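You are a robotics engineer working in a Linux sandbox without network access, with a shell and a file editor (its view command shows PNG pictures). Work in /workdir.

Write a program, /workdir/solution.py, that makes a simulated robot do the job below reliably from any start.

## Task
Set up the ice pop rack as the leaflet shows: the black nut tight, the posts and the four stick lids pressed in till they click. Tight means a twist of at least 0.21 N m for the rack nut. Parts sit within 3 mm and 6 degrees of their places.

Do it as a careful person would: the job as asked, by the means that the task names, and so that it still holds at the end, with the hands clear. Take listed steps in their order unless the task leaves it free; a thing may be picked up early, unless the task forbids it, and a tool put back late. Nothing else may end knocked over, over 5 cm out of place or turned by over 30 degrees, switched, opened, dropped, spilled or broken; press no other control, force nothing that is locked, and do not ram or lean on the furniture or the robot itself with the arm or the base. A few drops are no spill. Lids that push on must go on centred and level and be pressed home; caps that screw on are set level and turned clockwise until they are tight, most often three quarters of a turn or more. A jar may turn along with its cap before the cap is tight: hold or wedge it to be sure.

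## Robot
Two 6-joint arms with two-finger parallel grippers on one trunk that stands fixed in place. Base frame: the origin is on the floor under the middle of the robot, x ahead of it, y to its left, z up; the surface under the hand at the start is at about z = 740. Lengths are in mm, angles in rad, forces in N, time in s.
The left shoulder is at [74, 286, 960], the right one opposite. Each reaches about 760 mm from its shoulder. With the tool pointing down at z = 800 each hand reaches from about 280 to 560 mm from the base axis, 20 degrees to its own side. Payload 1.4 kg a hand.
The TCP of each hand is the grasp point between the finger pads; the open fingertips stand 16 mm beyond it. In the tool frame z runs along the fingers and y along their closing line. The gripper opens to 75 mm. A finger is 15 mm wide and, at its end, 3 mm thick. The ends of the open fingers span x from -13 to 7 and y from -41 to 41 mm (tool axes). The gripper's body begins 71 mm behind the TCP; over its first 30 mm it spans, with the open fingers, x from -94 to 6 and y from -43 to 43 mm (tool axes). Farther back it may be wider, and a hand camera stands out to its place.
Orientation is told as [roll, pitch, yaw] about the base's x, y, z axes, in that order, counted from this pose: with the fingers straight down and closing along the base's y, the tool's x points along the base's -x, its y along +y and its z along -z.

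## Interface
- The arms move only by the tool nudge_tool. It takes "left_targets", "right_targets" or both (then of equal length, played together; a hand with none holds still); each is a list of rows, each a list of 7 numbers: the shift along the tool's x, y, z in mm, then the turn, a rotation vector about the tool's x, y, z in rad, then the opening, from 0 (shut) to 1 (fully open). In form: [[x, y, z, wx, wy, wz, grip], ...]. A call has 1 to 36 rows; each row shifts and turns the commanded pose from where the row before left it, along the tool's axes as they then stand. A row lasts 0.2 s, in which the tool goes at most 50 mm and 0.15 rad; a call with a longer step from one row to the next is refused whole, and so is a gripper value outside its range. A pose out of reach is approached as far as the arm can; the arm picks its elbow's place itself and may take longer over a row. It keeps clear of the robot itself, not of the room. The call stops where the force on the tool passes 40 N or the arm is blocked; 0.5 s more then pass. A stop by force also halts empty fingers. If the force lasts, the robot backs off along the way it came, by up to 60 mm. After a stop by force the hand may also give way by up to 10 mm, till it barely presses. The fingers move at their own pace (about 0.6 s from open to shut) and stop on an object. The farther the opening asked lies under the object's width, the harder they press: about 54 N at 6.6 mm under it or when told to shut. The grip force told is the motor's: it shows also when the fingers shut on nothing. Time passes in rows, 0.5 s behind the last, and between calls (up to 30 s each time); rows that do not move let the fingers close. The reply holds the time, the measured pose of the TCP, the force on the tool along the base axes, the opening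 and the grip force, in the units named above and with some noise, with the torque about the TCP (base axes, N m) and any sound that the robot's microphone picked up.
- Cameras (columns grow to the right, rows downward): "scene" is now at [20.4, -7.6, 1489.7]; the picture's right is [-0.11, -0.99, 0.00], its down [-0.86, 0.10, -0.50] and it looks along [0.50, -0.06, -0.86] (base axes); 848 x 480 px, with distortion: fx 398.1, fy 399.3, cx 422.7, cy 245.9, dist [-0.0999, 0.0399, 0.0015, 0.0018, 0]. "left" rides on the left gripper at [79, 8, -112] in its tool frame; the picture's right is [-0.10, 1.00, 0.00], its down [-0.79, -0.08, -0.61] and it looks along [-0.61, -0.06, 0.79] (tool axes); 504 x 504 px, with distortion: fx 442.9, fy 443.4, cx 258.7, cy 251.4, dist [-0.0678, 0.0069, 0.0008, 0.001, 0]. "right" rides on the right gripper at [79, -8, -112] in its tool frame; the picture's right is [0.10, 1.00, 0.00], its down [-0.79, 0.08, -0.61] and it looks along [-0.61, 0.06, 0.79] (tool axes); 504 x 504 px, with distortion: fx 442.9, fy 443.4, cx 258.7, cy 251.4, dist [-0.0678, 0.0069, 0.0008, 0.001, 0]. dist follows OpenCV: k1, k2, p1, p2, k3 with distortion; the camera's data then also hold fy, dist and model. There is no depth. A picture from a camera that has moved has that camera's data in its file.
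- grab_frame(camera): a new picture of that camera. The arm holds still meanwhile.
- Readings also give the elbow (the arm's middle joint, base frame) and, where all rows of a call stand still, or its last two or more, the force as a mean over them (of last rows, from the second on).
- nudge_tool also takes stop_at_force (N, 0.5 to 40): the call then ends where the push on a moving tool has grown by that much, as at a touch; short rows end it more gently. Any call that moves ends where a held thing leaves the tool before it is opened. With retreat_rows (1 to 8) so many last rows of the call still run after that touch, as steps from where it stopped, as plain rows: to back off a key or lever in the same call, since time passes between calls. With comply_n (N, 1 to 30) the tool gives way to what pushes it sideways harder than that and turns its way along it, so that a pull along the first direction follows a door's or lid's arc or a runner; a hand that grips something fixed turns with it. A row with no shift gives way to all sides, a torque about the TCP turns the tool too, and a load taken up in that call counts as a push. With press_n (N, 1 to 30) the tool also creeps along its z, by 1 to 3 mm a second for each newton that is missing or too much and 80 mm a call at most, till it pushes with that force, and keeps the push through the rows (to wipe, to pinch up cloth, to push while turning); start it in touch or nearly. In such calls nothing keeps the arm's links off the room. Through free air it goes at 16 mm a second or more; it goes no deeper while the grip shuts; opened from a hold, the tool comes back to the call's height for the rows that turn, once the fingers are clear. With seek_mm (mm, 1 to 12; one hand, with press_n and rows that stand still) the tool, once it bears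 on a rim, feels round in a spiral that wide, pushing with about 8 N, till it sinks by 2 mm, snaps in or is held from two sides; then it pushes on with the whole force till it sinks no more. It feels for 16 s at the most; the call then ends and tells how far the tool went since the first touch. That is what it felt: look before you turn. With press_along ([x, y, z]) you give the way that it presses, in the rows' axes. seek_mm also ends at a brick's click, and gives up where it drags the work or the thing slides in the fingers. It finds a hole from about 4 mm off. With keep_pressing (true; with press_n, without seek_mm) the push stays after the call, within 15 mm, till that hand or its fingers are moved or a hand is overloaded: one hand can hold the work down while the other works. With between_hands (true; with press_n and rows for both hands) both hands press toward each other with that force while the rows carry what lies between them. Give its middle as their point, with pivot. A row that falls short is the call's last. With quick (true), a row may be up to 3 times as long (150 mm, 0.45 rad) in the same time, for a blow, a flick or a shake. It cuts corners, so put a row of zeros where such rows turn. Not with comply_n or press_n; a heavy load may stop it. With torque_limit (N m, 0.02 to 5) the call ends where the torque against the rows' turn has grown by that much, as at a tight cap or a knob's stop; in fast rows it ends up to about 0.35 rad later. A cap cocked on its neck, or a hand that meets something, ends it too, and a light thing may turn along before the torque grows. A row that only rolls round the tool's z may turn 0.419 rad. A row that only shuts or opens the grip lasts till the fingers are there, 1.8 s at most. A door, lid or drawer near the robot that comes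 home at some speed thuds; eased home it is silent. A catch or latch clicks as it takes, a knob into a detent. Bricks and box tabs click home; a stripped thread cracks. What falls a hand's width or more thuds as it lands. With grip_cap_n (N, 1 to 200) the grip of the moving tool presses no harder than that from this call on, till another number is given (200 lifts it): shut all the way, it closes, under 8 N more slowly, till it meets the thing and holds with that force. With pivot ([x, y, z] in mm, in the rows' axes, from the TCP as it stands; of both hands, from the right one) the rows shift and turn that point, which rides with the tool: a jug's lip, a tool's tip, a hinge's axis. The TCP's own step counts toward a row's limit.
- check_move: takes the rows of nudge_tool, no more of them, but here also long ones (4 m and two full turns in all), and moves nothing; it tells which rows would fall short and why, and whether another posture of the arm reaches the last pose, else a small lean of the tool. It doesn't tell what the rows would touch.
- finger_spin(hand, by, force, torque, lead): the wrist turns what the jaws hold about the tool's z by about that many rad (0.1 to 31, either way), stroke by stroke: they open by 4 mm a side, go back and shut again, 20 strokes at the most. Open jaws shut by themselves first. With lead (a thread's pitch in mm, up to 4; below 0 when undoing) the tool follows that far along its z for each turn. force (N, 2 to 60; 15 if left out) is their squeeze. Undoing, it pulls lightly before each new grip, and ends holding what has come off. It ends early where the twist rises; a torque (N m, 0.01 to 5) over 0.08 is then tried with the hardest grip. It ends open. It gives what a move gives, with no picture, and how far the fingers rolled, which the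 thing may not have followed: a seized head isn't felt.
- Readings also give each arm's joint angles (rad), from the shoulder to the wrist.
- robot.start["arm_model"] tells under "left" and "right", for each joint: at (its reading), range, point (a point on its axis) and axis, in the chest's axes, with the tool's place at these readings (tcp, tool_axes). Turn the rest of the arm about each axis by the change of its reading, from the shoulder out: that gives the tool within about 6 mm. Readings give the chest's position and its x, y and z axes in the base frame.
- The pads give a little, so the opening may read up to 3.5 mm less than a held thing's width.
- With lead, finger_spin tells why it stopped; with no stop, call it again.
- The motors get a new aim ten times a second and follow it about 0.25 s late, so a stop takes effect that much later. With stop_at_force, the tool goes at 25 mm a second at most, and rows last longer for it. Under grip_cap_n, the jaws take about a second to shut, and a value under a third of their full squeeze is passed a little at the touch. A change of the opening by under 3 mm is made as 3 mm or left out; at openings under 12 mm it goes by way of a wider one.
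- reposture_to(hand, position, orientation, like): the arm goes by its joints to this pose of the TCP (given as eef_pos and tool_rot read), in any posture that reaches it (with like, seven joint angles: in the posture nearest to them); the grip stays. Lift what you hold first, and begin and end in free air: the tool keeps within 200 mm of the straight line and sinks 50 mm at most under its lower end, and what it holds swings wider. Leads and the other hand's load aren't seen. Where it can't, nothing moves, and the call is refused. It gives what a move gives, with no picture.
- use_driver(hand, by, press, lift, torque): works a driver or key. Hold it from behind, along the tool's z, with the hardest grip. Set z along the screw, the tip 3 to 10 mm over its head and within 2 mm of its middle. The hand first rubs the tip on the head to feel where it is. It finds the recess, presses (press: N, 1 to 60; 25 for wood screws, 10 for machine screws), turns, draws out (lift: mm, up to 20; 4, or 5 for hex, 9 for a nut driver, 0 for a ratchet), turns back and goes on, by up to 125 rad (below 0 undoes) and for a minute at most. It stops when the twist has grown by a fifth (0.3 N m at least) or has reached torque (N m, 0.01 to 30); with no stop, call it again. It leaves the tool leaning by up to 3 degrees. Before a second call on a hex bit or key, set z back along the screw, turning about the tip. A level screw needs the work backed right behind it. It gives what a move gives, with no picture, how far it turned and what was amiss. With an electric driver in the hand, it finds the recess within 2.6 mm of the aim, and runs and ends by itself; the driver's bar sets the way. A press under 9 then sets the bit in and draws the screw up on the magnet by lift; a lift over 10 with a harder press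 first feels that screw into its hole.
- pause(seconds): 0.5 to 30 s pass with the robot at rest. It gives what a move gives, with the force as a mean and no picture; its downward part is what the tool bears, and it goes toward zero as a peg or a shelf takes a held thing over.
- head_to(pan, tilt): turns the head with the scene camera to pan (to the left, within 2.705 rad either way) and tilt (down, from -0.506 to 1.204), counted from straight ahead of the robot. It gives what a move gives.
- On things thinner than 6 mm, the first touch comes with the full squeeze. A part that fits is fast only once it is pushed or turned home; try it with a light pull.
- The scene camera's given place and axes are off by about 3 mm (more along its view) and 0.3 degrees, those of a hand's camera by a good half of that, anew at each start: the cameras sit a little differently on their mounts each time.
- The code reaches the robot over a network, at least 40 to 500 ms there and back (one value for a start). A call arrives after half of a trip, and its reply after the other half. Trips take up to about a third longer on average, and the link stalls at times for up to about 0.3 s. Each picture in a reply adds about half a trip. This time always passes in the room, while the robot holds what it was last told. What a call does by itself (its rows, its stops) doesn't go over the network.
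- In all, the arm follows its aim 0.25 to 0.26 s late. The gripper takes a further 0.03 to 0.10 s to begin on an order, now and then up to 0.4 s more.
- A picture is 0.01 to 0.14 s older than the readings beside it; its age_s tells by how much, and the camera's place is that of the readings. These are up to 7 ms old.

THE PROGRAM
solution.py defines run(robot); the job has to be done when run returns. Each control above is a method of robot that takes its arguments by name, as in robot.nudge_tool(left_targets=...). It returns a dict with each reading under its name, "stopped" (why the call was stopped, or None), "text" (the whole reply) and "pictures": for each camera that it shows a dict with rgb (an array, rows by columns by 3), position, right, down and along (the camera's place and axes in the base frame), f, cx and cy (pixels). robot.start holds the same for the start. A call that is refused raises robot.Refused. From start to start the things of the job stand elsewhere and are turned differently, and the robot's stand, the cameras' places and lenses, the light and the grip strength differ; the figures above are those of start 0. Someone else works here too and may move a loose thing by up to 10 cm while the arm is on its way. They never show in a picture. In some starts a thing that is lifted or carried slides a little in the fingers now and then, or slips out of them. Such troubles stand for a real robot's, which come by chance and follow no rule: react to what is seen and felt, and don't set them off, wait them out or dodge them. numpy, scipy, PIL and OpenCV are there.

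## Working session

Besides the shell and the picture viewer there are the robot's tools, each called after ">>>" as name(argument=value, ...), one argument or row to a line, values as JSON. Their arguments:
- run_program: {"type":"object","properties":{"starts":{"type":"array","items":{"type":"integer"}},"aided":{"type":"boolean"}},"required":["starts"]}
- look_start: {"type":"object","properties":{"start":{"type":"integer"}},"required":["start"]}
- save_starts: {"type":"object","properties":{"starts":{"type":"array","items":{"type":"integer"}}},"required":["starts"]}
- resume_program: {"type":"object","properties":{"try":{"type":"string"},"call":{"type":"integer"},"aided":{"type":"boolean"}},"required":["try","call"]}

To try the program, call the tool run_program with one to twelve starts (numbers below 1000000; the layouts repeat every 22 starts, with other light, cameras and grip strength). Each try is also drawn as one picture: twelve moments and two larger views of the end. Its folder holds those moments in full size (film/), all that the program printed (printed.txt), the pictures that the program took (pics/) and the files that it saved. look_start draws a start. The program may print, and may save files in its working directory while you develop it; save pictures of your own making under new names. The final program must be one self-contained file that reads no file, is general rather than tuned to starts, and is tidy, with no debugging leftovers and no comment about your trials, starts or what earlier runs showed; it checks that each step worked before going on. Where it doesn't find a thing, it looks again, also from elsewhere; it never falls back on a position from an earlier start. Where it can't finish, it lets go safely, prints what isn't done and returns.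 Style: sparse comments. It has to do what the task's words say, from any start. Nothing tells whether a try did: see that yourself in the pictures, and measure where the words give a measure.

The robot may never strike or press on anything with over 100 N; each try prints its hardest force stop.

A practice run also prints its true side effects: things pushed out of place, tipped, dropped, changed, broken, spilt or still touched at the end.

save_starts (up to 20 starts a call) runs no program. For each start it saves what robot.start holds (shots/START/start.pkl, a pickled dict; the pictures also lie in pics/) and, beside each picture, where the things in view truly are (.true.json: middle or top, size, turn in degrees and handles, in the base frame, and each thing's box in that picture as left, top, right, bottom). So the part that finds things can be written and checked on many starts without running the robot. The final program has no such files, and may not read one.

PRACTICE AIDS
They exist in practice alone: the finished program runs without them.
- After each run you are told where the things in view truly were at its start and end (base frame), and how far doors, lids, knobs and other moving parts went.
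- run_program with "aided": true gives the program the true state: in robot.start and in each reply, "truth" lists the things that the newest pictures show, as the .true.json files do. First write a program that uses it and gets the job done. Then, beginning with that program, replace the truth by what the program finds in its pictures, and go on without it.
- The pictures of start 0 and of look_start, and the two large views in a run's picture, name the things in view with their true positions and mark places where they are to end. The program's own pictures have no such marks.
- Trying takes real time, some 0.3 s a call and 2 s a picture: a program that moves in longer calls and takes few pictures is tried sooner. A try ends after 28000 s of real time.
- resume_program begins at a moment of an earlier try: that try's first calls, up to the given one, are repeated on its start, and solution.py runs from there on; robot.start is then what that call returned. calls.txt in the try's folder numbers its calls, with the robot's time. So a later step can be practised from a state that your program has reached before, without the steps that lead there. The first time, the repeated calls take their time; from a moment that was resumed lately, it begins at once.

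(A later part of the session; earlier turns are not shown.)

```bash
cd /workdir; cat src/d_space.py src/e_view.py
```

```text
# ---------------------------------------------------------------- free space

CELL = 2.5
CORNER = np.array([-120.0, -880.0])
GRID = (440, 704)
CELLS = np.stack(np.meshgrid(*[np.arange(n) * CELL + c for n, c in zip(GRID, CORNER)], indexing="ij"), -1)
GROWTH = [cv2.getStructuringElement(shape, (3, 3)) for shape in (cv2.MORPH_RECT, cv2.MORPH_CROSS)]


def cell_of(points):
    index = ((points[..., :2] - CORNER) / CELL + 0.5).astype(np.int32)
    return np.clip(index[..., 0], 0, GRID[0] - 1), np.clip(index[..., 1], 0, GRID[1] - 1)


def robot_heights():
    x, y = CELLS[..., X], CELLS[..., Y]
    heights = np.full(GRID, TABLE, np.float32)
    heights[(x < 164) & (np.abs(y) < 460)] = 858
    heights[np.hypot(x - 60, np.abs(y) - 300) < 55] = 1010
    heights[np.hypot(x + 30, y) < 70] = 1600
    return heights


def blind_heights():
    """What to keep clear of before anything has been seen."""
    return np.maximum(robot_heights(), np.float32(np.where(CELLS[..., X] > 600, 1030, 880 * (CELLS[..., X] > 170))))


def stamp(heights, shape, pose):
    """Raises the height map to the top of a shape."""
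    pieces = apply(pose, shape.slices.reshape(-1, 3)).reshape(shape.slices.shape)
    layer = np.zeros(GRID, np.float32)
    for piece in pieces[np.argsort(pieces[..., Z].max(1))]:
        hull = cv2.convexHull(np.int32((piece[:, 1::-1] - CORNER[::-1]) / CELL * 16))
        cv2.fillConvexPoly(layer, hull, float(piece[:, Z].max()), shift=4)
    return np.maximum(heights, layer)


class Space:
    """A height map of the obstacles, grown sideways in steps of one cell."""

    def __init__(self, heights):
        levels = [np.int16(np.round(heights * 10))]
        for k in range(26):
            levels.append(cv2.dilate(levels[-1], GROWTH[k % 2]))
        self.levels = np.array(levels)

    def gap(self, balls, margin):
        """The least height of the balls over whatever lies within margin of them."""
        level = np.minimum((balls[..., 3] + margin) / CELL + 0.3, len(self.levels) - 1).astype(np.int32)
        return (balls[..., Z] - balls[..., 3] - self.levels[(level, *cell_of(balls))] / 10).min(-1)

    def floor(self, points):
        """The height of the table, or of the board on it, under points."""
        return np.minimum(self.levels[0][cell_of(points)] / 10, TABLE + BOARD)

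    def in_sight(self, points, eyes):
        rise = np.array([12.0, 25, 40, 60, 80, 105, 130])[:, None]
        rays = (eyes - points)[..., None, :]
        steps = points[..., None, :] + rays * rise / np.maximum(rays[..., Z:], 150)
        return (steps[..., Z] * 10 > self.levels[0][cell_of(steps)]).all(-1)

    def route(self, arm, goal, hand, rng):
        """Postures that lead the arm to goal, clear of the obstacles; None if there are none."""
        ends = np.array([arm.q, goal])
        nodes = list(ends)
        for q in ends:
            tool = arm.frames(q)[6]
            inward = unit((shoulder(arm.side) - tool[:3, 3]) * [1, 1, 0])
            high = np.array([q[0], 0.1, 1.45, 0.9, np.pi / 2, q[5]])
            nodes += [q + share * (high - q) for share in (0.25, 0.5, 1)]
            nodes += [arm.rough_joints(shift(*inward * pull + [0, 0, up]) @ tool)
                      for up, pull in ((35, 0), (80, 0), (80, 50), (140, 30))]
        for margin, extra in ((14, 0), (14, 14), (7, 14)):
            nodes += [ends[rng.integers(2)] + rng.normal(0, 0.3, 6) for _ in range(extra)]
            usable = nodes[:2] + [q for q in nodes[2:] if slack(q) > 0.05 and self.gap(arm.balls(q, hand), margin) > margin]
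            route = self.cheapest(arm, usable, hand, margin)
            if route:
                return route
        return None

    def cheapest(self, arm, nodes, hand, margin):
        ends = arm.balls(np.array(nodes[:2]), hand)
        tight = np.minimum(self.gap(ends[:, :, None], 0), 0) - 0.5

        def free(a, b):
            balls = arm.balls(between(a, b, 0.025), hand)
            moved_by = norm(balls[:, None, :, :3] - ends[..., :3], axis=-1)
            needed = np.minimum((0.25 * moved_by - 2).min(1), margin)
            least = (0.25 * moved_by - 2 + tight).min(1)
            return (self.gap(balls[:, :, None], np.maximum(needed, 0)[..., None]) > np.minimum(least, margin)).all()

        def cost(a, b):
            return norm((nodes[a] - nodes[b]) * [1.5, 1.2, 1, 0.8, 0.8, 0.6]) + 0.15

        queue, settled = [(0.0, 0.0, (0,))], set()
        while queue:
            _, spent, path = heapq.heappop(queue)
            at = path[-1]
            if at in settled or (len(path) > 1 and not free(nodes[path[-2]], nodes[at])):
                continue
            if at == 1:
                return [nodes[k] for k in path[1:]]
            settled.add(at)
            for k in set(range(len(nodes))) - settled:
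                total = spent + cost(at, k)
                heapq.heappush(queue, (total + (cost(k, 1) if k != 1 else 0), total, path + (k,)))
        return None


# ---------------------------------------------------------------- pictures

RAIL_TINT = np.array([1.0, 1.012, 0.988], np.float32)
RAIL_ROW = 374
# Range of hue, and least saturation in shade and in glare.
HUES = {"table": (196, 230, 0.14, 0.08), "teal": (160, 196, 0.33, 0.12), "pink": (305, 360, 0.15, 0.1),
        "orange": (8, 42, 0.35, 0.15), "yellow": (42, 72, 0.35, 0.15)}

# score judges a fit mostly by the contour; rank counts all edges alike and tells fits of one thing apart.
Fit = namedtuple("Fit", "pose information score rank share", defaults=(np.zeros((6, 6)), 0.0, 0.0, 0.0))
Blob = namedtuple("Blob", "view centre point merit")


def project(lens, points):
    k1, k2, p1, p2 = lens["dist"][:4]
    depth = np.maximum(points[..., Z], 1)
    x, y = np.clip(points[..., X] / depth, -1.5, 1.5), np.clip(points[..., Y] / depth, -1.5, 1.5)
    r = x * x + y * y
    gain = 1 + r * (k1 + k2 * r)
    return np.stack([lens["f"] * (x * gain + 2 * p1 * x * y + p2 * (r + 2 * x * x)) + lens["cx"],
                     lens["fy"] * (y * gain + p1 * (r + 2 * y * y) + 2 * p2 * x * y) + lens["cy"]], -1)


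def lookup(image, uv):
    h, w = image.shape[:2]
    return image[np.clip(uv[..., 1] + 0.5, 0, h - 1).astype(int), np.clip(uv[..., 0] + 0.5, 0, w - 1).astype(int)]


def resample(image, uv):
    return cv2.remap(image, np.float32(uv), None, cv2.INTER_LINEAR)


def blur(image, sigma):
    return cv2.GaussianBlur(np.float32(image), (0, 0), sigma)


def grow(mask, pixels):
    kernel = cv2.getStructuringElement(cv2.MORPH_ELLIPSE, (2 * abs(pixels) + 1,) * 2)
    return (cv2.dilate if pixels > 0 else cv2.erode)(np.uint8(mask), kernel, borderValue=0) > 0


def fill(size, hulls):
    mask = np.zeros(size, np.uint8)
    for hull in np.int32(hulls * 8):
        cv2.fillConvexPoly(mask, cv2.convexHull(hull), 1, shift=3)
    return mask > 0


def clear_pixels(arm, width, border):
    """Where the gripper does not block its own camera."""
    fingers = np.array([[(x, s * (width / 2 + y), z) for z, back, t in FINGER for x in (8, back) for y in (0, t)]
                        for s in BOTH])
    clear = ~fill(arm.lens["rgb"].shape[:2], project(arm.lens, apply(inv(arm.eye()), fingers)))
    clear[RAIL_ROW:] = False
    return grow(clear, -border)


def nudged(shape, pose, v):
    """The pose shifted and turned by v about the shape's middle, along the axes that it is given in."""
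    return about(apply(pose, shape.middle), twist(v)) @ pose


def offset(shape, a, b):
    """The nudge that leads from a to b."""
    return np.r_[apply(b, shape.middle) - apply(a, shape.middle), untwist(b @ inv(a))[3:]]


class View:
    """A picture of a hand camera: its colours, its edges, and the fitting of shapes to them."""

    def __init__(self, arm, picture):
        self.arm, self.q = arm, arm.q
        self.used = {}
        self.clear = clear_pixels(arm, arm.width, 6)
        rgb = np.float32(picture["rgb"]) / 255
        rail = rgb[RAIL_ROW + 66:, 150:400].mean((0, 1))
        rgb = blur(np.minimum(rgb * RAIL_TINT * rail.mean() / rail, 1), 0.7)
        hue, saturation, value = cv2.split(cv2.cvtColor(rgb, cv2.COLOR_RGB2HSV))
        hue += (hue < 90) * np.interp(value, (0.55, 0.75), (11, 0))  # shade makes yellow look orange
        self.tints = {name: (hue > low) & (hue <= high) & (saturation > np.interp(value, (0.6, 0.9), least))
                      for name, (low, high, *least) in HUES.items()}
        self.tints["grey"] = ~np.any(list(self.tints.values()), 0)
        self.tints["solid"] = ~self.tints["table"]
        self.tints["teal"] &= value > 0.15  # the floor of a mold is nearly black
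        lit = self.tints["table"] & self.clear
        sums = [cv2.blur(np.float32(lit * a), (81, 81)) for a in (value, 1)]
        shade = value * (sums[1] + 0.03) / (sums[0] + 0.03 * np.median(value[self.clear]))
        self.tints["black"] = saturation < np.interp(shade, (0.45, 0.6, 0.85, 0.87), (0.45, 0.25, 0.15, 0))
        lab = cv2.cvtColor(rgb, cv2.COLOR_RGB2Lab)
        self.lightness = blur(lab[..., 0], 0.7)
        gx, gy = (cv2.Scharr(lab, -1, dx, 1 - dx, scale=1 / 32) for dx in (1, 0))
        doubled = np.dstack([(gx * gx - gy * gy).sum(-1), 2 * (gx * gy).sum(-1)])
        self.edges = doubled / np.sqrt(norm(doubled, axis=-1, keepdims=True) + 1e-6)
        self.refresh()

    def refresh(self):
        self.camera = self.arm.tool(self.q) @ self.arm.eye()
        self.eye, self.into = self.camera[:3, 3], inv(self.camera)

    def pixels(self, points):
        return project(self.arm.lens, apply(self.into, points))

    def ray(self, uv):
        lens = self.arm.lens
        matrix = np.array([[lens["f"], 0, lens["cx"]], [0, lens["fy"], lens["cy"]], [0, 0, 1]])
        flat = cv2.undistortPoints(np.float64([[uv]]), matrix, np.float64(lens["dist"]))
        return self.camera[:3, :3] @ np.r_[flat.ravel(), 1]

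    def silhouette(self, shape, pose):
        return fill(self.clear.shape, self.pixels(apply(pose, shape.hulls)))

    def outline(self, shape, pose, others, count):
        """The visible part of the outline in the shape's frame, and its share of the whole."""
        eye = apply(inv(pose), self.eye)
        step = 14 * min(shape.radius / norm(eye - shape.middle), 0.35) / count
        outline = shape.outline(eye, max(2.5 / self.arm.lens["f"], step))
        own = ~shape.hides(outline.points, eye)
        points = apply(pose, outline.points)
        seen = own & lookup(self.clear, self.pixels(points))
        for other, at in others:
            seen[seen] = ~other.hides(apply(inv(at), points[seen]), apply(inv(at), self.eye))
        return Outline(*[a[seen] for a in outline]), outline.weights[seen].sum() / (outline.weights[own].sum() + 1e-6)

    def trace(self, shape, pose, outline):
        """Pixels of the outline, its outward normals, and how a nudge moves it along them."""
        points = apply(pose, outline.points)
        uv = self.pixels(points)
        slopes = (self.pixels(points[:, None] + 0.01 * np.eye(3)) - uv[:, None]) / 0.01
        normals = unit(np.einsum("nk,nkj->nj", outline.tangents @ pose[:3, :3].T, slopes))[:, ::-1] * [1, -1]
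        normals *= np.sign(((uv - self.pixels(apply(pose, outline.middles))) * normals).sum(-1, keepdims=True))
        rates = np.einsum("nkj,nj->nk", slopes, normals)
        return uv, normals, np.c_[rates, np.cross(points - apply(pose, shape.middle), rates)]

    def nearest_edges(self, uv, normals, tint, reach):
        """How far along each normal the likeliest edge lies, and how good it is."""
        steps = np.arange(-int(reach) - 2, int(reach) + 3, 0.7)
        lines = uv[:, None] + steps[:, None] * normals[:, None]
        doubled = np.c_[normals[:, 0] ** 2 - normals[:, 1] ** 2, 2 * normals.prod(1)]
        strength = np.maximum(np.einsum("nsk,nk->ns", resample(self.edges, lines), doubled), 0)
        before, peak, after = strength[:, :-2], strength[:, 1:-1], strength[:, 2:]
        quality = (peak >= before) * (peak > after) * peak**2 / (peak**2 + 2) * lookup(self.clear, lines[:, 1:-1])
        inside = lines[:, 1:-1] - 1.7 * normals[:, None]
        sheen = np.interp(self.camera[Z, Z], (-0.8, -0.55), (0, 0.8))  # seen at a slant, any top may glare grey
        quality *= np.clip(lookup(self.tints[tint], inside) + sheen * lookup(self.tints["grey"], inside), 0.3, 1)
        best = np.arange(len(uv)), (quality * peak**0.3 * np.exp(-(steps[1:-1] / reach) ** 2)).argmax(1)
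        fine = 0.35 * (after - before)[best] / np.maximum((2 * peak - before - after)[best], 1e-6)
        return steps[1:-1][best[1]] + np.clip(fine, -0.4, 0.4), quality[best]

    def refine(self, shape, tint, pose, expected, covariance, others, reach):
        """Fits the shape's outline to the edges, starting at pose. A seventh unknown swells the outline."""
        roughness = shape.roughness * self.arm.lens["f"] / norm(apply(pose, shape.middle) - self.eye)
        prior = np.linalg.inv(block_diag(covariance, 0.1 + 0.15 * roughness**2))
        reaches = np.r_[np.geomspace(max(reach, 2.5), 2.5, 2 + int(reach**0.7)), 2]
        for k, reach in enumerate(reaches):
            if k % 3 == 0 or k == len(reaches) - 1:
                outline, share = self.outline(shape, pose, others, 260)
            if len(outline.points) < 12:
                return Fit(pose)
            uv, normals, rates = self.trace(shape, pose, outline)
            errors, quality = self.nearest_edges(uv, normals, tint, reach)
            rates, lag = np.c_[rates, np.ones(len(uv))], np.r_[offset(shape, expected, pose), 0]
            scale, step = np.hypot(0.25 * reach, roughness), np.zeros(7)
            for _ in range(4):
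                weights = outline.weights * quality / (1 + ((errors - rates @ step) / scale) ** 2)
                weights *= min(1, 60 / len(weights)) / scale**2
                information = rates.T @ (weights[:, None] * rates)
                step = np.linalg.solve(information + prior, rates.T @ (weights * errors) - prior @ lag)
            pose = nudged(shape, pose, step[:6])
        information = (information - np.outer(information[6], information[6]) / (information + prior)[6, 6])[:6, :6]
        hits = quality * np.exp(-((errors - rates @ step) / (2.2 * scale)) ** 2)
        inner = lookup(self.silhouette(shape, pose), uv + 2.5 * normals) & ~outline.holes
        score = np.average(hits, weights=np.where(inner, 0.3 * outline.weights, 1))
        if shape is SHAPES["post"]:
            score = max(score, (score + self.grain(pose)) / 2)
        spilt = lookup(self.tints[tint], uv + 3.5 * normals) & ~inner & ~outline.holes & (tint in HUES)
        return Fit(pose, information, score, np.average(hits * (1 - spilt), weights=np.maximum(outline.weights, 1)), share)

    def grain(self, pose):
        """How strongly the picture is streaked along a post, as bare steel is."""
        across = unit(np.cross(pose[:3, Z], pose[:3, 3] - self.eye))
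        uv = self.pixels(apply(pose, np.outer(np.linspace(14, 75, 16), [0, 0, 1]))[:, None]
                         + np.outer(np.linspace(-8, 8, 12), across))
        du, dv = unit(uv[-1, 6] - uv[0, 6])
        edges = resample(self.edges, uv)[lookup(self.clear, uv)]
        strength = norm(edges, axis=1)
        return (edges @ [dv * dv - du * du, -2 * du * dv] * strength / (strength**2 + 0.5)).sum() / (len(edges) + 10)

    def candidates(self, shape, tint, expected, covariance, outline, spread, rng):
        """A few poses, drawn from a wide prior and bred over ever sharper edges, that suit the picture."""
        uv, normals, rates = self.trace(shape, expected, outline)
        doubled = np.c_[normals[:, 0] ** 2 - normals[:, 1] ** 2, 2 * normals.prod(1)] * outline.weights[:, None]
        field = self.edges / (norm(self.edges, axis=-1, keepdims=True) + 3) * self.clear[..., None]
        root, inside = np.linalg.cholesky(covariance), self.tints[tint] & self.clear
        draws, width = np.zeros((1, 6)), 1.2
        for sigma in np.geomspace(max(spread / 5, 2), 1.5, 3):
            draws = np.vstack([draws, draws[rng.integers(len(draws), size=700)] + width * rng.normal(size=(700, 6))])
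            at = self.pixels(apply(nudged(shape, expected, draws @ root.T), outline.points))
            match = (lookup(blur(field, sigma) * (1 + sigma), at) * doubled).sum(-1)
            match = np.minimum(match, 1) * (0.4 + lookup(blur(inside, sigma), at - 1.5 * sigma * normals))
            draws = draws[np.argsort(0.002 * (draws**2).sum(1) - match.mean(1))[:24]]
            width = min(1.3 * sigma / spread, 0.5)
        picks = []
        for v in draws @ root.T:
            if all(np.abs(rates @ (v - other)).mean() > 2.5 for other in picks):
                picks.append(v)
        return nudged(shape, expected, np.array(picks[:3]))

    def locate(self, shape, tint, expected, covariance, others, rng):
        """The best fit near the expected pose."""
        outline, share = self.outline(shape, expected, others, 110)
        if len(outline.points) < 8:
            return Fit(expected)
        rates = self.trace(shape, expected, outline)[2]
        spread = np.sqrt(np.einsum("ni,ij,nj->n", rates, covariance, rates).mean())
        fits = [self.refine(shape, tint, expected, expected, covariance, others, min(2 + 2 * spread, 12))]
        if spread > 2 and fits[0].score < 0.8:
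            fits += [self.refine(shape, tint, pose, expected, covariance, others, 4)
                     for pose in self.candidates(shape, tint, expected, covariance, outline, spread, rng)]
        return max(fits, key=lambda fit: fit.rank * min(1, fit.share / share + 0.2))

    def from_above(self, cells, height):
        """The pixels that show cells at a height, and which of them are seen well."""
        points = np.dstack([cells, np.full(cells.shape[:2], height)])
        uv, rays = self.pixels(points), points - self.eye
        return uv, lookup(self.clear, uv) & (rays[..., Z] < -0.45 * norm(rays, axis=-1))

    def ground(self):
        """The table seen from above: 1 where something covers it, -1 where it is bare, else 0."""
        uv, seen = self.from_above(CELLS[::2, ::2], TABLE + BOARD)
        return np.float32((1.0 * lookup(self.tints["grey"], uv) - lookup(self.tints["table"], uv)) * seen)

    def grain_map(self, mask, height):
        """The directions of the edges as seen from above, with their angles doubled."""
        uv, seen = self.from_above(CELLS, height)
        gx, gy = np.gradient(resample(self.lightness, uv))
        grain = np.dstack([gy * gy - gx * gx, -2 * gx * gy])
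        return grain * (seen & lookup(mask, uv))[..., None] / (norm(grain, axis=-1, keepdims=True) + 5), seen

    def along_ray(self, pose, heights):
        """The pose, moved along the line of sight to these heights."""
        ray = pose[:3, 3] - self.eye
        return shift(*np.outer(ray / ray[Z], heights - pose[Z, 3])) @ pose

    def lying(self, streak, floor):
        """Poses of a post that would show as a streak along x: low or high, and either way round."""
        heights, ends = lattice([9, 13, 20], BOTH)
        return self.along_ray(streak, floor + heights) @ spin(Y, ends * np.pi / 2) @ shift(*-SHAPES["post"].middle)

    def on_end(self, shoulder, floor):
        """The pose of an upright post that would show its shoulder there."""
        return self.along_ray(shoulder, np.array([floor + 78])) @ shift(z=-78)

    def blobs(self, kind, mask):
        """Patches of mask of about the size of a part."""
        mask = np.uint8(grow(grow(mask & self.clear, -1), 1))
        _, labels, stats, centres = cv2.connectedComponentsWithStats(mask)
        girth, blocked = np.ptp(SHAPES[kind].corners, axis=0), ~grow(self.clear, -3)
        for k in np.nonzero(stats[1:, cv2.CC_STAT_AREA] > 70)[0] + 1:
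            ray = self.ray(centres[k])
            depth = (TABLE + 25 - self.eye[Z]) / min(ray[Z], -1e-3)
            area = stats[k, cv2.CC_STAT_AREA] * (depth / self.arm.lens["f"]) ** 2
            if ray[Z] < -0.5 * norm(ray) and 0.35 * girth[X] * girth[Y] < area < 2.8 * girth[Y] * girth[Z]:
                cut = (blocked & (labels == k)).sum() / np.sqrt(stats[k, cv2.CC_STAT_AREA])
                yield Blob(self, centres[k], self.eye + ray * depth, 200 / depth - cut)

    def guesses(self, kind, centre, mask, seen, tumbled, floor):
        """The poses of a part on a floor whose silhouettes cover the mask best, near a pixel."""
        shape, ray, poses = SHAPES[kind], self.ray(centre), attitudes(kind, tumbled).copy()
        middles = apply(poses, shape.middle)
        depths = np.maximum((floor + middles[:, Z:] - self.eye[Z]) / ray[Z], 80)
        poses[:, :3, 3] += self.eye + depths * ray - middles
        hulls = self.pixels(apply(poses, shape.corners)).reshape(len(poses), -1, 2 * RING, 2) - centre
        zoom = 40 / np.abs(hulls).max()
        warp = np.c_[zoom * np.eye(2), 76 - zoom * centre]
        evidence = cv2.warpAffine(np.float32((2.0 * grow(mask, 1) - 1) * seen), warp, (153, 153))
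        matches = []
        for pose, hull, depth in zip(poses, hulls, depths):
            inside = fill((89, 89), zoom * hull + 44)
            template = np.float32(1.4 * inside - 0.4 * grow(inside, 4))
            _, match, _, at = cv2.minMaxLoc(cv2.matchTemplate(evidence, template, cv2.TM_CCORR))
            matches.append(match / np.abs(template).sum())
            pose[:3, 3] += depth * (self.ray(centre + (np.array(at) - 32) / zoom) - ray)
        order = np.argsort(matches)[::-1]
        by_rest = order[np.unique(poses[order, Z, :3].round(2), axis=0, return_index=True)[1]]
        return [poses[k] for k in order if matches[k] > max(0.35, 0.72 * max(matches)) and k in (*order[:3], *by_rest)]


def peaks(matches, turns, cells):
    """The best places in maps of a match, one map for each turn: (match, pose), best first."""
    best, which = np.max(matches, 0), np.argmax(matches, 0)
    tops = np.argwhere((best == cv2.dilate(best, np.ones((15, 15)))) & (best > 0.15))
    found = [(best[i, j], shift(*cells[i, j]) @ spin(Z, turns[which[i, j]])) for i, j in tops]
    return sorted(found, key=lambda item: -item[0])


def traces(grain, points, tangents, every, count=45):
    """Where a pattern of edges, in count headings, matches a grain map best, on a grid of every so many cells."""
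    grain, turns, matches = blur(grain, 0.5 * every)[::every, ::every], np.arange(count) * np.pi / count, []
    half = int(norm(points, axis=1).max() / (every * CELL)) + 1
    for turn in turns:
        template, angles = np.zeros((2, 2 * half + 1, 2 * half + 1)), 2 * (np.arctan2(tangents[:, Y], tangents[:, X]) + turn)
        i, j = np.int32(apply(spin(Z, turn), points)[:, :2].T / (every * CELL) + half + 0.5)
        np.add.at(template, (slice(None), i, j), np.array([np.cos(angles), np.sin(angles)]) / len(points))
        matches.append(sum(cv2.filter2D(grain[..., k], -1, template[k]) for k in (0, 1)))
    return peaks(matches, turns, CELLS[::every, ::every])


def footprints(kind, ground):
    """Where the outline of a flat thing matches the ground map best: (match, pose)."""
    a, b = SHAPES[kind].blocks[0].section[:2]
    cells = np.mgrid[-44:45, -44:45].transpose(1, 2, 0) * 2 * CELL
    turns = np.arange(0, np.pi, rad(4)) - np.pi
    matches = []
    for turn in turns:
        beyond = (np.abs(cells @ spin(Z, turn)[:2, :2]) - (a, b)).max(-1)
        inside, around = beyond < 0, (beyond > 0) & (beyond < 22)
        matches.append(cv2.filter2D(ground, -1, np.float32(inside / inside.sum() - around / around.sum()) / 2,
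                                    borderType=cv2.BORDER_CONSTANT))
    height = TABLE + (REST if kind == "plate" else 0)
    return [(match, shift(z=height) @ pose) for match, pose in peaks(matches, turns, CELLS[::2, ::2])[:3] if match > 0.3]
```

```bash
cd /workdir; sed -n 1,290p src/f_world.py
```

```text
# ---------------------------------------------------------------- the world

FIT_FLOOR = np.r_[0.3, 0.3, 0.3, rad([0.25, 0.25, 0.15])]
ON_TABLE = np.r_[60, 60, 0.3, rad([0.1, 0.1, 15])]
STANDING = np.r_[12, 12, 4, rad([0.3, 0.3, 15])]
LYING = np.r_[12, 12, 4, rad([7, 7, 12])]
ROUGHLY = np.r_[4, 4, 3, rad([2, 2, 2])]
SHIFTED = np.r_[1, 1, 1, rad([1.2, 1.2, 1.2])]
GRIPPED = np.r_[2, 1, 2, rad([2, 3, 2])]
SLID = np.r_[4, 1.5, 4, rad([2.5, 3.5, 2.5])]
CREPT = np.r_[0.8, 0.4, 0.8, rad([0.6, 1.2, 0.6])]
BUMPED = np.r_[0.7, 0.7, 0, rad([0, 0, 0.3])]
SLIPPED = np.r_[6, 6, 6, rad([7, 7, 7])]
FALLEN = np.r_[5, 5, 9, rad([7, 7, 2])]
SHOVED = np.r_[45, 45, 0.3, rad([0.1, 0.1, 10])]
GOOD, FAIR, FAINT = 0.62, 0.5, 0.35


class Thing:
    """A thing with its pose: in the base frame, or in the tool's frame while an arm holds it."""

    def __init__(self, kind, pose, slot):
        self.kind, self.shape, self.tint = kind, SHAPES[kind], TINTS.get(kind, "solid")
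        self.pose, self.slot, self.holder, self.floor = pose, slot, None, TABLE

    def place(self):
        return self.holder.tool() @ self.pose if self.holder else self.pose

    def middle(self):
        return apply(self.place(), self.shape.middle)

    def scatter(self, spread):
        """The covariance of a nudge with this spread; a held thing turns about the pads."""
        lever = np.eye(6)
        if self.holder:
            lever[:3, 3:] = np.cross(np.eye(3), apply(self.pose, self.shape.middle) - PAD).T
        return (lever * np.square(spread)) @ lever.T

    def grounded(self):
        """The pose, raised if it would sink into what it lies on."""
        return shift(z=max(self.floor - apply(self.pose, self.shape.corners)[:, Z].min(), 0)) @ self.pose


class World:
    """The arms' errors and the things' poses, estimated together by one Kalman filter."""

    def __init__(self, robot):
        self.robot, self.rng = robot, np.random.default_rng(0)
        self.arms = [Arm(robot, name) for name in ("left", "right")]
        self.covariance = np.diag(np.tile(ERROR_SPREAD, 2) ** 2)
        self.things, self.seated, self.lost = [], [], {}
        self.scenery = blind_heights()

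    def all(self, kind):
        return [thing for thing in self.things if thing.kind == kind]

    @property
    def rack(self):
        return self.all("base")[0]

    def seat(self, kind, x):
        return self.rack.pose @ shift(x, 0, SEATS[kind].z)

    def open_seats(self, kind):
        return [x for x in SEATS[kind].xs if (kind, x) not in self.seated]

    def short_of(self, kind):
        return len(self.all(kind)) < (len(self.open_seats(kind)) if kind in SEATS else 1)

    def holders(self, kind):
        """Where a part can stand off the rack: the host, the pose on it, and how deep it sits."""
        if kind == "plate":
            return [(rest, shift(z=REST), 5) for rest in self.all("plate rest")]
        if kind == "post":
            return [(board, shift(*at, 9.4), 10) for board in self.all("mold board") for at in HOLDERS]
        return [(board, shift(*at, 64.8) @ spin(Z, turn), 51) for board in self.all("lid board")
                for at in TUBES for turn in headings(kind, np.eye(4), 12) if "lid" in kind]

    def standing(self, kind):
        """The hosts and poses of a part that stands in a holder or, when its turn has come, loose in a seat."""
        places = [(host, host.pose @ local) for host, local, _ in self.holders(kind)]
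        if kind == next(filter(self.open_seats, SEATS)):
            places += [(self.rack, self.seat(kind, x) @ shift(z=SEATS[kind].drop / 2)) for x in self.open_seats(kind)]
        return places

    def sits(self, thing, x):
        miss = offset(thing.shape, self.seat(thing.kind, x), thing.pose)
        return norm(miss[:3]) < 3 and lean(thing.pose) < rad(5)

    def join(self, thing, x):
        """Makes a seated part a piece of the rack."""
        self.seated.append((thing.kind, x))
        self.forget(thing)
        self.rack.shape = rack_shape(self.seated)

    def add(self, kind, pose, spread, parent=None):
        taken = {thing.slot[0] for thing in self.things}
        first = min(set(range(2 * len(ERROR_MEAN), len(self.covariance) + 1, 6)) - taken)
        thing = Thing(kind, pose, first + np.arange(6))
        self.covariance = np.pad(self.covariance, (0, max(first + 6 - len(self.covariance), 0)))
        self.things.append(thing)
        self.reset(thing, pose, spread, parent)
        return thing

    def forget(self, thing):
        self.things.remove(thing)
        if thing.holder:
            thing.holder.held = None

    def lose(self, thing):
        self.lost[thing.kind] = thing.middle()
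        self.forget(thing)

    def attach(self, arm, thing, grasp):
        """Puts a part into the hand; the jaws have centred it and turned it into line."""
        thing.holder, arm.held, arm.grasp, arm.held_width = arm, thing, grasp, arm.width
        arm.taken = arm.squared(inv(arm.tool()) @ thing.grounded())
        self.reset(thing, arm.taken, GRIPPED)

    def detach(self, arm, pose, host):
        thing = arm.held
        thing.holder, arm.held, thing.shape, thing.floor = None, None, SHAPES[thing.kind], TABLE
        self.reset(thing, pose, ROUGHLY if host is self.rack else SLIPPED * 0.7, host)

    def reset(self, thing, pose, spread, parent=None):
        """Starts the estimate of a thing afresh, tied to a parent if it has one."""
        thing.pose = pose
        link = np.eye(len(self.covariance))
        link[thing.slot] = 0
        if parent:
            link[thing.slot, parent.slot] = 1
            link[np.ix_(thing.slot[:3], parent.slot[3:])] = np.cross(np.eye(3), thing.middle() - parent.middle()).T
        self.covariance = link @ self.covariance @ link.T
        self.loosen(thing, spread)

    def loosen(self, thing, spread):
        self.covariance[np.ix_(thing.slot, thing.slot)] += thing.scatter(spread)

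    def attend(self, view):
        """Moves the local part of the arm's error to the posture of a view."""
        arm = view.arm
        kept, slot = arm.nearness(view.q), arm.slot[LOCAL]
        arm.error[LOCAL] *= kept
        arm.anchor = view.q
        self.covariance[slot] *= kept
        self.covariance[:, slot] *= kept
        self.covariance[slot, slot] += (1 - kept**2) * ERROR_SPREAD[LOCAL] ** 2
        view.refresh()

    def link(self, view, thing):
        """How the filter's state nudges a thing against the camera."""
        rows, arm = np.zeros((6, len(self.covariance))), view.arm
        camera = arm.sensitivity(view.q, thing.middle())
        if thing.holder:
            rows[:, arm.slot[LENS]] = -camera[:, LENS]
            rows[:, thing.slot] = np.kron(np.eye(2), arm.tool()[:3, :3])
        else:
            rows[:, arm.slot], rows[:, thing.slot] = -camera, np.eye(6)
        return rows

    def in_front(self, view, shape, pose, but=None):
        """The things that may hide some of a shape from the camera."""
        sight = apply(pose, shape.middle) - view.eye
        near = []
        for other in self.things:
            to_other = other.middle() - view.eye
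            apart_by = np.arccos(np.clip(unit(sight) @ unit(to_other), -1, 1))
            if other is not but and apart_by < 1.1 * (shape.radius / norm(sight) + other.shape.radius / norm(to_other)):
                near.append((other.shape, other.place()))
        return near

    def fit(self, view, thing, spread=0.0, pose=None):
        """Fits a thing near its pose, or near another, within the filter's doubt and a further spread."""
        pose, rows = thing.place() if pose is None else pose, self.link(view, thing)
        own = rows[:, thing.slot]
        doubt = rows @ self.covariance @ rows.T + own @ thing.scatter(spread) @ own.T + np.diag(FIT_FLOOR**2)
        return view.locate(thing.shape, thing.tint, pose, doubt, self.in_front(view, thing.shape, pose, thing), self.rng)

    def update(self, view, thing, fit):
        """Takes a fit into the filter; False if it is too far from what was expected."""
        seen = view.into @ fit.pose
        information = np.linalg.solve(np.eye(6) + fit.information * FIT_FLOOR**2, fit.information)
        total = np.zeros(len(self.covariance))
        for attempt in range(4):
            rows, miss = self.link(view, thing), offset(thing.shape, thing.place(), view.camera @ seen)
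            weight = np.linalg.solve(np.eye(6) + information @ rows @ self.covariance @ rows.T, information)
            if attempt == 0 and miss @ weight @ miss > 40:
                return False
            gain = self.covariance @ rows.T @ weight
            step = gain @ (miss + rows @ total) - total
            total += step
            for arm in self.arms:
                arm.error += step[arm.slot]
            for other in self.things:
                other.pose = nudged(other.shape, other.pose, step[other.slot])
            view.refresh()
            if norm((rows @ step) / FIT_FLOOR) < 8:
                break
        self.covariance -= gain @ rows @ self.covariance
        self.covariance = (self.covariance + self.covariance.T) / 2
        view.used[thing] = fit.score
        return True

    def digest(self, views, things):
        """Uses every clear sighting of the things in the views."""
        for view in views:
            self.attend(view)
            for thing in things:
                if thing not in view.used:
                    fit = self.fit(view, thing)
                    if fit.score > FAIR and fit.share > 0.3:
                        self.update(view, thing, fit)

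    def find_flat(self, kind, views):
        """Finds the base, the plate or a board by its footprint."""
        maps = []
        for view in views:
            self.attend(view)
            maps.append(view.ground())
        if kind == "base":
            leads = [(match, pose, view) for view, ground in zip(views, maps) for match, pose in footprints(kind, ground)]
        else:
            known = relief([thing for thing in self.things if thing.tint == "solid"])[::2, ::2] > TABLE
            ground = np.sum(maps, 0) / (np.abs(maps).sum(0) + np.float32(0.1)) * ~known
            leads = [(match, pose, view) for match, pose in footprints(kind, ground) for view in self.facing(views, kind, pose)]
        best = (0.0, None, None, None)
        for _, pose, view in sorted(leads, key=lambda lead: -lead[0])[:5]:
            for turn in (0, np.pi)[:1 + (kind == "mold board")]:
                thing = self.add(kind, pose @ spin(Z, turn), ON_TABLE * [0.15, 0.15, 1, 1, 1, 0.2])
                self.attend(view)
                fit = self.fit(view, thing)
                self.forget(thing)
                if fit.score > (GOOD if kind == "base" else FAIR) and fit.share > 0.45 and fit.score + 0.3 * fit.share > best[0]:
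                    best = (fit.score + 0.3 * fit.share, thing.pose, view, view.into @ fit.pose, fit)
        if not best[0]:
            return None
        _, pose, view, seen, fit = best
        thing = self.add(kind, pose, ON_TABLE)
        self.attend(view)
        self.update(view, thing, fit._replace(pose=view.camera @ seen))
        self.digest(views, [thing])
        return thing

    def facing(self, views, kind, pose, count=2):
        shares = [view.outline(SHAPES[kind], pose, [], 80)[1] for view in views]
        return [views[k] for k in np.argsort(shares)[::-1][:count]]

    def covered(self, view, kind):
        """Where known things show in the colour of a kind."""
        mask = np.zeros_like(view.clear)
        for thing in self.things:
            if thing.kind == kind:
                mask |= view.silhouette(thing.shape, thing.place())
        for x in set(SEATS[kind].xs) - set(self.open_seats(kind)):
            mask |= view.silhouette(SHAPES[kind], self.seat(kind, x))
        return grow(mask, 3)

    def outlines(self, view):
        """Where the edges of the known things show."""
        mask = np.zeros_like(view.clear)
        for thing in self.things:
            u, v = np.int32(view.pixels(apply(thing.place(), view.outline(thing.shape, thing.place(), [], 2000)[0].points))).T
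            mask[v, u] = True
        return grow(mask, 4)

    def find_parts(self, kind, views, tumbled, floor):
        """Finds parts of a kind as patches of their colour that nothing known accounts for."""
        tint, tried = TINTS[kind], set()
        while True:
            blobs, known = [], {}
            for view in views:
                self.attend(view)
                known[view] = self.covered(view, kind)
                blobs += [blob for blob in view.blobs(kind, view.tints[tint] & ~known[view])
                          if self.on_table(blob.point) and (view, *blob.centre) not in tried]
            for view, centre, _, _ in sorted(blobs, key=lambda blob: -blob.merit):
                tried.add((view, *centre))
                self.attend(view)
                guesses = view.guesses(kind, centre, view.tints[tint], view.clear & ~known[view], tumbled, floor)
                guesses += [pose for _, pose in self.standing(kind) if lookup(view.silhouette(SHAPES[kind], pose), centre)]
                if self.identify(kind, view, guesses, views):
                    break
            else:
                return

    def identify(self, kind, view, guesses, views, least=GOOD):
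        """Adds a part by the guess that fits the view well and the other views best; False if there is none."""
        def refined(view, pose, spread):
            others = self.in_front(view, shape, pose)
            return view.refine(shape, TINTS.get(kind, "solid"), pose, pose, np.diag(spread**2), others, 7)
```

```bash
cd /workdir; sed -n 291,540p src/f_world.py
```

```text
        shape, space, best = SHAPES[kind], Space(relief(self.things)), (0.0, None)
        for guess in guesses:
            fit = refined(view, guess, settled(kind, guess)[1])
            new = all(norm(offset(shape, thing.pose, fit.pose)[:3]) > 10 for thing in self.all(kind))
            if new and fit.score > FAIR and fit.share > 0.42 and self.framed(view, kind, fit.pose):
                rest = self.facing([other for other in views if other is not view], kind, fit.pose)
                fits = [fit] + [refined(other, fit.pose, ROUGHLY) for other in rest]
                score, rank = np.average([(f.score, f.rank) for f in fits], 0, [f.share**2 for f in fits])
                balls = carry(fit.pose, shape.balls)
                sunk = 2.5 * np.maximum(space.floor(balls) - balls[:, Z], 0).mean()
                unsupported = max(space.gap(balls, 2) - 2, TABLE - 2 - balls[:, Z].min(), sunk)
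                bonus = 0.03 * (guess[Z, Z] > 0.9) - 0.012 * unsupported
                if score + bonus > least and rank + bonus > best[0]:
                    best = (rank + bonus, fit.pose)
        if best[0]:
            thing = self.add(kind, *settled(kind, best[1]))
            self.digest([view, *views], [thing])
            thing.floor = space.floor(apply(thing.pose, shape.corners)).min()
        return best[0] > 0

    def framed(self, view, kind, pose):
        """Whether a colourless part shows amid the table and known things, unlike a pattern on the scenery."""
        if not self.on_table(apply(pose, SHAPES[kind].middle)):
            return False
        own = view.silhouette(SHAPES[kind], pose)
        around, known = grow(own, 14) & ~grow(own, 4) & view.clear, ~view.tints["grey"]
        for thing in self.things:
            known |= view.silhouette(thing.shape, thing.place())
        return (around & ~grow(known, 2)).sum() <= {"post": 0.2, "nut": 0.5}.get(kind, 1) * around.sum()

    def look(self, arm):
        """Takes a picture and brings everything in it up to date."""
        view = View(arm, arm.picture())
        self.attend(view)
        doubtful = []
        for thing in sorted(self.things, key=lambda thing: -thing.shape.radius):
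            if thing.holder is arm:
                self.track(view, thing)
            elif thing.kind != "plate rest" and not thing.holder:
                fit = self.fit(view, thing)
                if fit.share > 0.15 and not (fit.score > FAIR and self.update(view, thing, fit)):
                    doubtful.append((thing, fit))
        for thing, fit in doubtful:
            if fit.share > 0.3 and not self.regain(view, thing, fit) and self.missing(view, thing, fit):
                self.lose(thing)
        return view

    def track(self, view, thing):
        """Follows a held part, which may have slid or turned in the jaws."""
        def merit(other):
            return other.rank * min(other.share / max(fit.share, 0.25) + 0.2, 1)

        arm = thing.holder
        thing.shape = held_shape(thing.kind, round(arm.width * 5) / 5)
        self.loosen(thing, CREPT)
        fit, taken = self.fit(view, thing), self.fit(view, thing, GRIPPED, arm.tool() @ arm.taken)
        starts = arm.tool() @ about(PAD, spin(Y, np.linspace(-0.4, 0.4, 5))) @ arm.squared(thing.pose)
        wide = max((self.fit(view, thing, SLID, pose) for pose in starts), key=merit)
        wide = max(wide, self.fit(view, thing, GRIPPED, wide.pose), key=merit)
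        other, margin = max((taken, 0.015), (wide, 0.06), key=lambda item: merit(item[0]) - item[1])
        if merit(other) - margin > merit(fit) and other.score > FAIR and other.share > 0.25:
            self.reset(thing, inv(arm.tool()) @ other.pose, GRIPPED)
            fit = other
        if fit.share > 0.15 and fit.score > FAIR:
            self.update(view, thing, fit)
        elif fit.share > 0.3 and self.missing(view, thing, fit):
            raise Setback(f"the {thing.kind} has turned in the hand")

    def confirm(self, view, thing):
        """Finds a part afresh if a close view does not bear it out; it stays if nothing fits better."""
        kind, known = thing.kind, thing in self.things
        if known and kind == "post" and lean(thing.pose) < 0.5:
            return
        if known and kind in ("post", "nut"):
            self.turn_round(view, thing)
        if kind in TINTS and view.used.get(thing, 0) < GOOD:
            likely = known and self.fit(view, thing).score > (FAIR if kind == "post" else FAINT)
            if known:
                self.lose(thing)
            count = len(self.things)
            self.find(kind, [view])
            if len(self.things) == count and likely:
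                self.things.append(thing)
                self.reset(thing, thing.pose, ROUGHLY)

    def turn_round(self, view, thing):
        """Turns a post or the nut end for end if it fits better so; a hub that shows is easily overlooked."""
        reverse = thing.pose @ about(thing.shape.middle, spin(X, np.pi))
        spread, margin = SHIFTED, 0.03
        if thing.kind == "nut":
            spread, margin = ROUGHLY, 0.16 * unit(thing.middle() - view.eye) @ thing.pose[:3, Z]
        old, new = (self.fit(view, thing, spread, pose) for pose in (thing.pose, reverse))
        if new.score > FAINT and new.rank > old.rank + margin:
            self.reset(thing, reverse, ROUGHLY)
            self.update(view, thing, new)

    def regain(self, view, thing, old):
        """Looks for a thing somewhat away from where it was."""
        for spread in (SLIPPED,) if thing.kind in TINTS else (SLIPPED, SHOVED):
            if lean(thing.pose) < 0.02:
                spread = np.minimum(spread, ON_TABLE)
            fit = self.fit(view, thing, spread)
            if fit.score > max(GOOD, old.score - 0.03) and fit.share > 0.3:
                self.loosen(thing, spread)
                return self.update(view, thing, fit)
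        return False

    def missing(self, view, thing, fit):
        """Whether the picture shows that a thing is not where it was."""
        if thing.kind == "post" and fit.share > 0.6 and fit.score < 0.2:
            return True
        pose = thing.place()
        points = apply(pose, thing.shape.balls[:, :3])
        for other, at in self.in_front(view, thing.shape, pose, thing):
            points = points[~other.hides(apply(inv(at), points), apply(inv(at), view.eye))]
        uv = view.pixels(points)
        uv = uv[lookup(grow(view.silhouette(thing.shape, pose), -2) & view.clear, uv)]
        return len(uv) > 8 and lookup(view.tints[thing.tint], uv).mean() < 0.45 and thing.kind != "base"

    def find_standing_posts(self, views):
        """Finds the posts that stand in holders or sockets; from straight above they look like the rims."""
        for host, pose in self.standing("post"):
            if self.short_of("post") and all(apart(pose, post.pose)[0] > 20 for post in self.all("post")):
                post, scores, lengths = self.add("post", pose, SHIFTED * 0.6, host), [0.0], [15.0]
                for view in self.facing(views, "post", pose, 4):
                    self.attend(view)
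                    fit = self.fit(view, post)
                    scores.append(fit.score)
                    lengths.append(norm(np.ptp(view.pixels(apply(pose, post.shape.middles)), axis=0)) * (fit.share > 0.5))
                if np.average(scores, weights=np.square(lengths)) < FAINT:
                    self.forget(post)

    def find_loose_posts(self, views):
        """Finds lying posts by the streaks of light along them, and upright ones by their round shoulders."""
        body = np.transpose(lattice(np.arange(-32, 33), np.arange(-9, 10), [0]))
        circle, space = np.c_[ring(8.8), np.zeros(RING)], Space(relief(self.things))
        for guesses, height, points, tangents, count, least in (
                (View.lying, TABLE + 13, body, np.tile([1, 0, 0], (len(body), 1)), 45, 0.48),
                (View.on_end, TABLE + 82, circle, np.cross(circle, [0, 0, 1]), 1, 0.4)):
            leads = []
            for view in views if self.short_of("post") else []:
                self.attend(view)
                grain = view.grain_map(grow(view.tints["grey"], 2) & ~self.outlines(view), height)[0]
                leads += [(match, shift(z=height) @ pose, view) for match, pose in traces(grain, points, tangents, 1, count)
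                          if match > least and self.on_table(pose[:3, 3])]
            for _, pose, view in sorted(leads, key=lambda lead: -lead[0])[:6]:
                self.attend(view)
                if self.short_of("post") and not lookup(self.covered(view, "post"), view.pixels(pose[:3, 3])):
                    floor = space.floor(pose[:3, 3])
                    self.identify("post", view, guesses(view, pose, floor), views, FAIR if floor > TABLE else GOOD)

    def find_fallen_plate(self, views):
        """Finds the plate by its edges, at whatever height it has come to rest."""
        shape, leads = SHAPES["plate"], []
        edges = shape.outline(np.array([0, 0, 1e4]), 2e-4)
        for height in TABLE + np.array([7, 19, 40, 65, 95]):
            maps = []
            for view in views:
                self.attend(view)
                maps.append(view.grain_map(view.clear, height))
            grain, seen = (np.sum(a, 0) for a in zip(*maps))
            leads += [(match, shift(z=height - 5) @ pose) for match, pose in
                      traces(grain / (seen[..., None] + 0.3), edges.points, edges.tangents, 2)[:3] if self.on_table(pose[:3, 3])]
        for _, pose in sorted(leads, key=lambda lead: -lead[0])[:6]:
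            view = self.facing(views, "plate", pose)[0]
            self.attend(view)
            others = self.in_front(view, shape, pose)
            guesses = [view.locate(shape, "solid", pose, np.diag(FALLEN**2), others, self.rng).pose for _ in range(4)]
            if self.identify("plate", view, guesses, views):
                return

    def find(self, kind, views):
        if kind == "post":
            self.find_standing_posts(views)
            self.find_loose_posts(views)
        elif kind in TINTS:
            for tumbled, floor in ((False, 3), (True, 5), (True, 95)):
                if self.short_of(kind):
                    self.find_parts(kind, views, tumbled, TABLE + floor)
        elif self.short_of(kind) and kind == "plate" and self.all("plate rest"):
            self.find_fallen_plate(views)
        elif self.short_of(kind):
            thing = self.find_flat(kind, views)
            if thing and kind == "plate":
                self.add("plate rest", thing.pose @ shift(z=-REST), np.zeros(6), thing)

    def map_scenery(self, views):
        """Takes what stands behind the rack, and was never seen as bare table, as a steep wall."""
        bare = grow(relief(self.things)[::2, ::2] > TABLE, 3)
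        for view in views:
            self.attend(view)
            bare |= view.ground() < 0
        unknown = grow(grow(~bare, -6), 6) & (CELLS[::2, ::2, X] > self.rack.middle()[X] + 120)
        rows = np.arange(len(unknown))[:, None]
        behind_foot = (rows - np.maximum.accumulate(rows * ~unknown)) * 2 * CELL
        heights = np.minimum(TABLE + 30 * unknown + 4 * behind_foot, 1020)
        self.scenery = np.maximum(robot_heights(), np.float32(np.kron(heights, np.ones((2, 2)))))

    def space(self, without=(), rack=None, least=0.0):
        """The obstacles, if need be with another shape for the rack or a least height all over the table."""
        heights = np.maximum(self.scenery.clip(least), relief([thing for thing in self.things if thing not in without]))
        return Space(stamp(heights, rack, self.rack.pose) if rack else heights)

    def in_the_way(self, shape, pose, but, margin=4.0):
        """The loose parts that touch a shape, or lie over it."""
        raised = inv(shift(z=np.arange(0.0, 90, 6)) @ pose)
        return [thing for thing in self.things if thing.kind in SEATS and thing is not but and not thing.holder
                and norm(thing.middle() - apply(pose, shape.middle)) < shape.radius + thing.shape.radius + 90
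                and shape.clearance(carry(raised @ thing.pose, thing.shape.balls)).min() < margin]

    def neighbours(self, thing):
        """The loose parts near a part, nearest first."""
        distances = {other: norm(other.middle() - thing.middle()) for other in self.things if other.kind in TINTS}
        return [other for other in sorted(distances, key=distances.get) if 0 < distances[other] < 130]

    def brink(self, points):
        """The cost of being so near the table's edge that a falling part might tumble over it."""
        away = points - self.rack.middle()
        return np.maximum(np.maximum(-away[..., X] - 40, np.abs(away[..., Y]) - 520), 0) / 60

    def on_table(self, point):
        rack = self.rack.middle()
        return -215 < point[X] - rack[X] < 330 and abs(point[Y] - rack[Y]) < 700


def relief(things):
    """The height map of the table with those of the things that no hand holds."""
    heights = np.full(GRID, TABLE, np.float32)
    for thing in things:
        if not thing.holder:
            heights = stamp(heights, thing.shape, thing.pose)
    return heights


def settled(kind, pose):
    """A pose and its spread; what nearly stands on end does so exactly."""
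    if kind == "plate":
        return pose, SLIPPED / 2
    if abs(pose[Z, Z]) < np.cos(rad(14)):
        return pose, LYING
    upright = align(pose[:3, Z], [0, 0, np.sign(pose[Z, Z])])
    return about(apply(pose, SHAPES[kind].middle), upright) @ pose, STANDING
```

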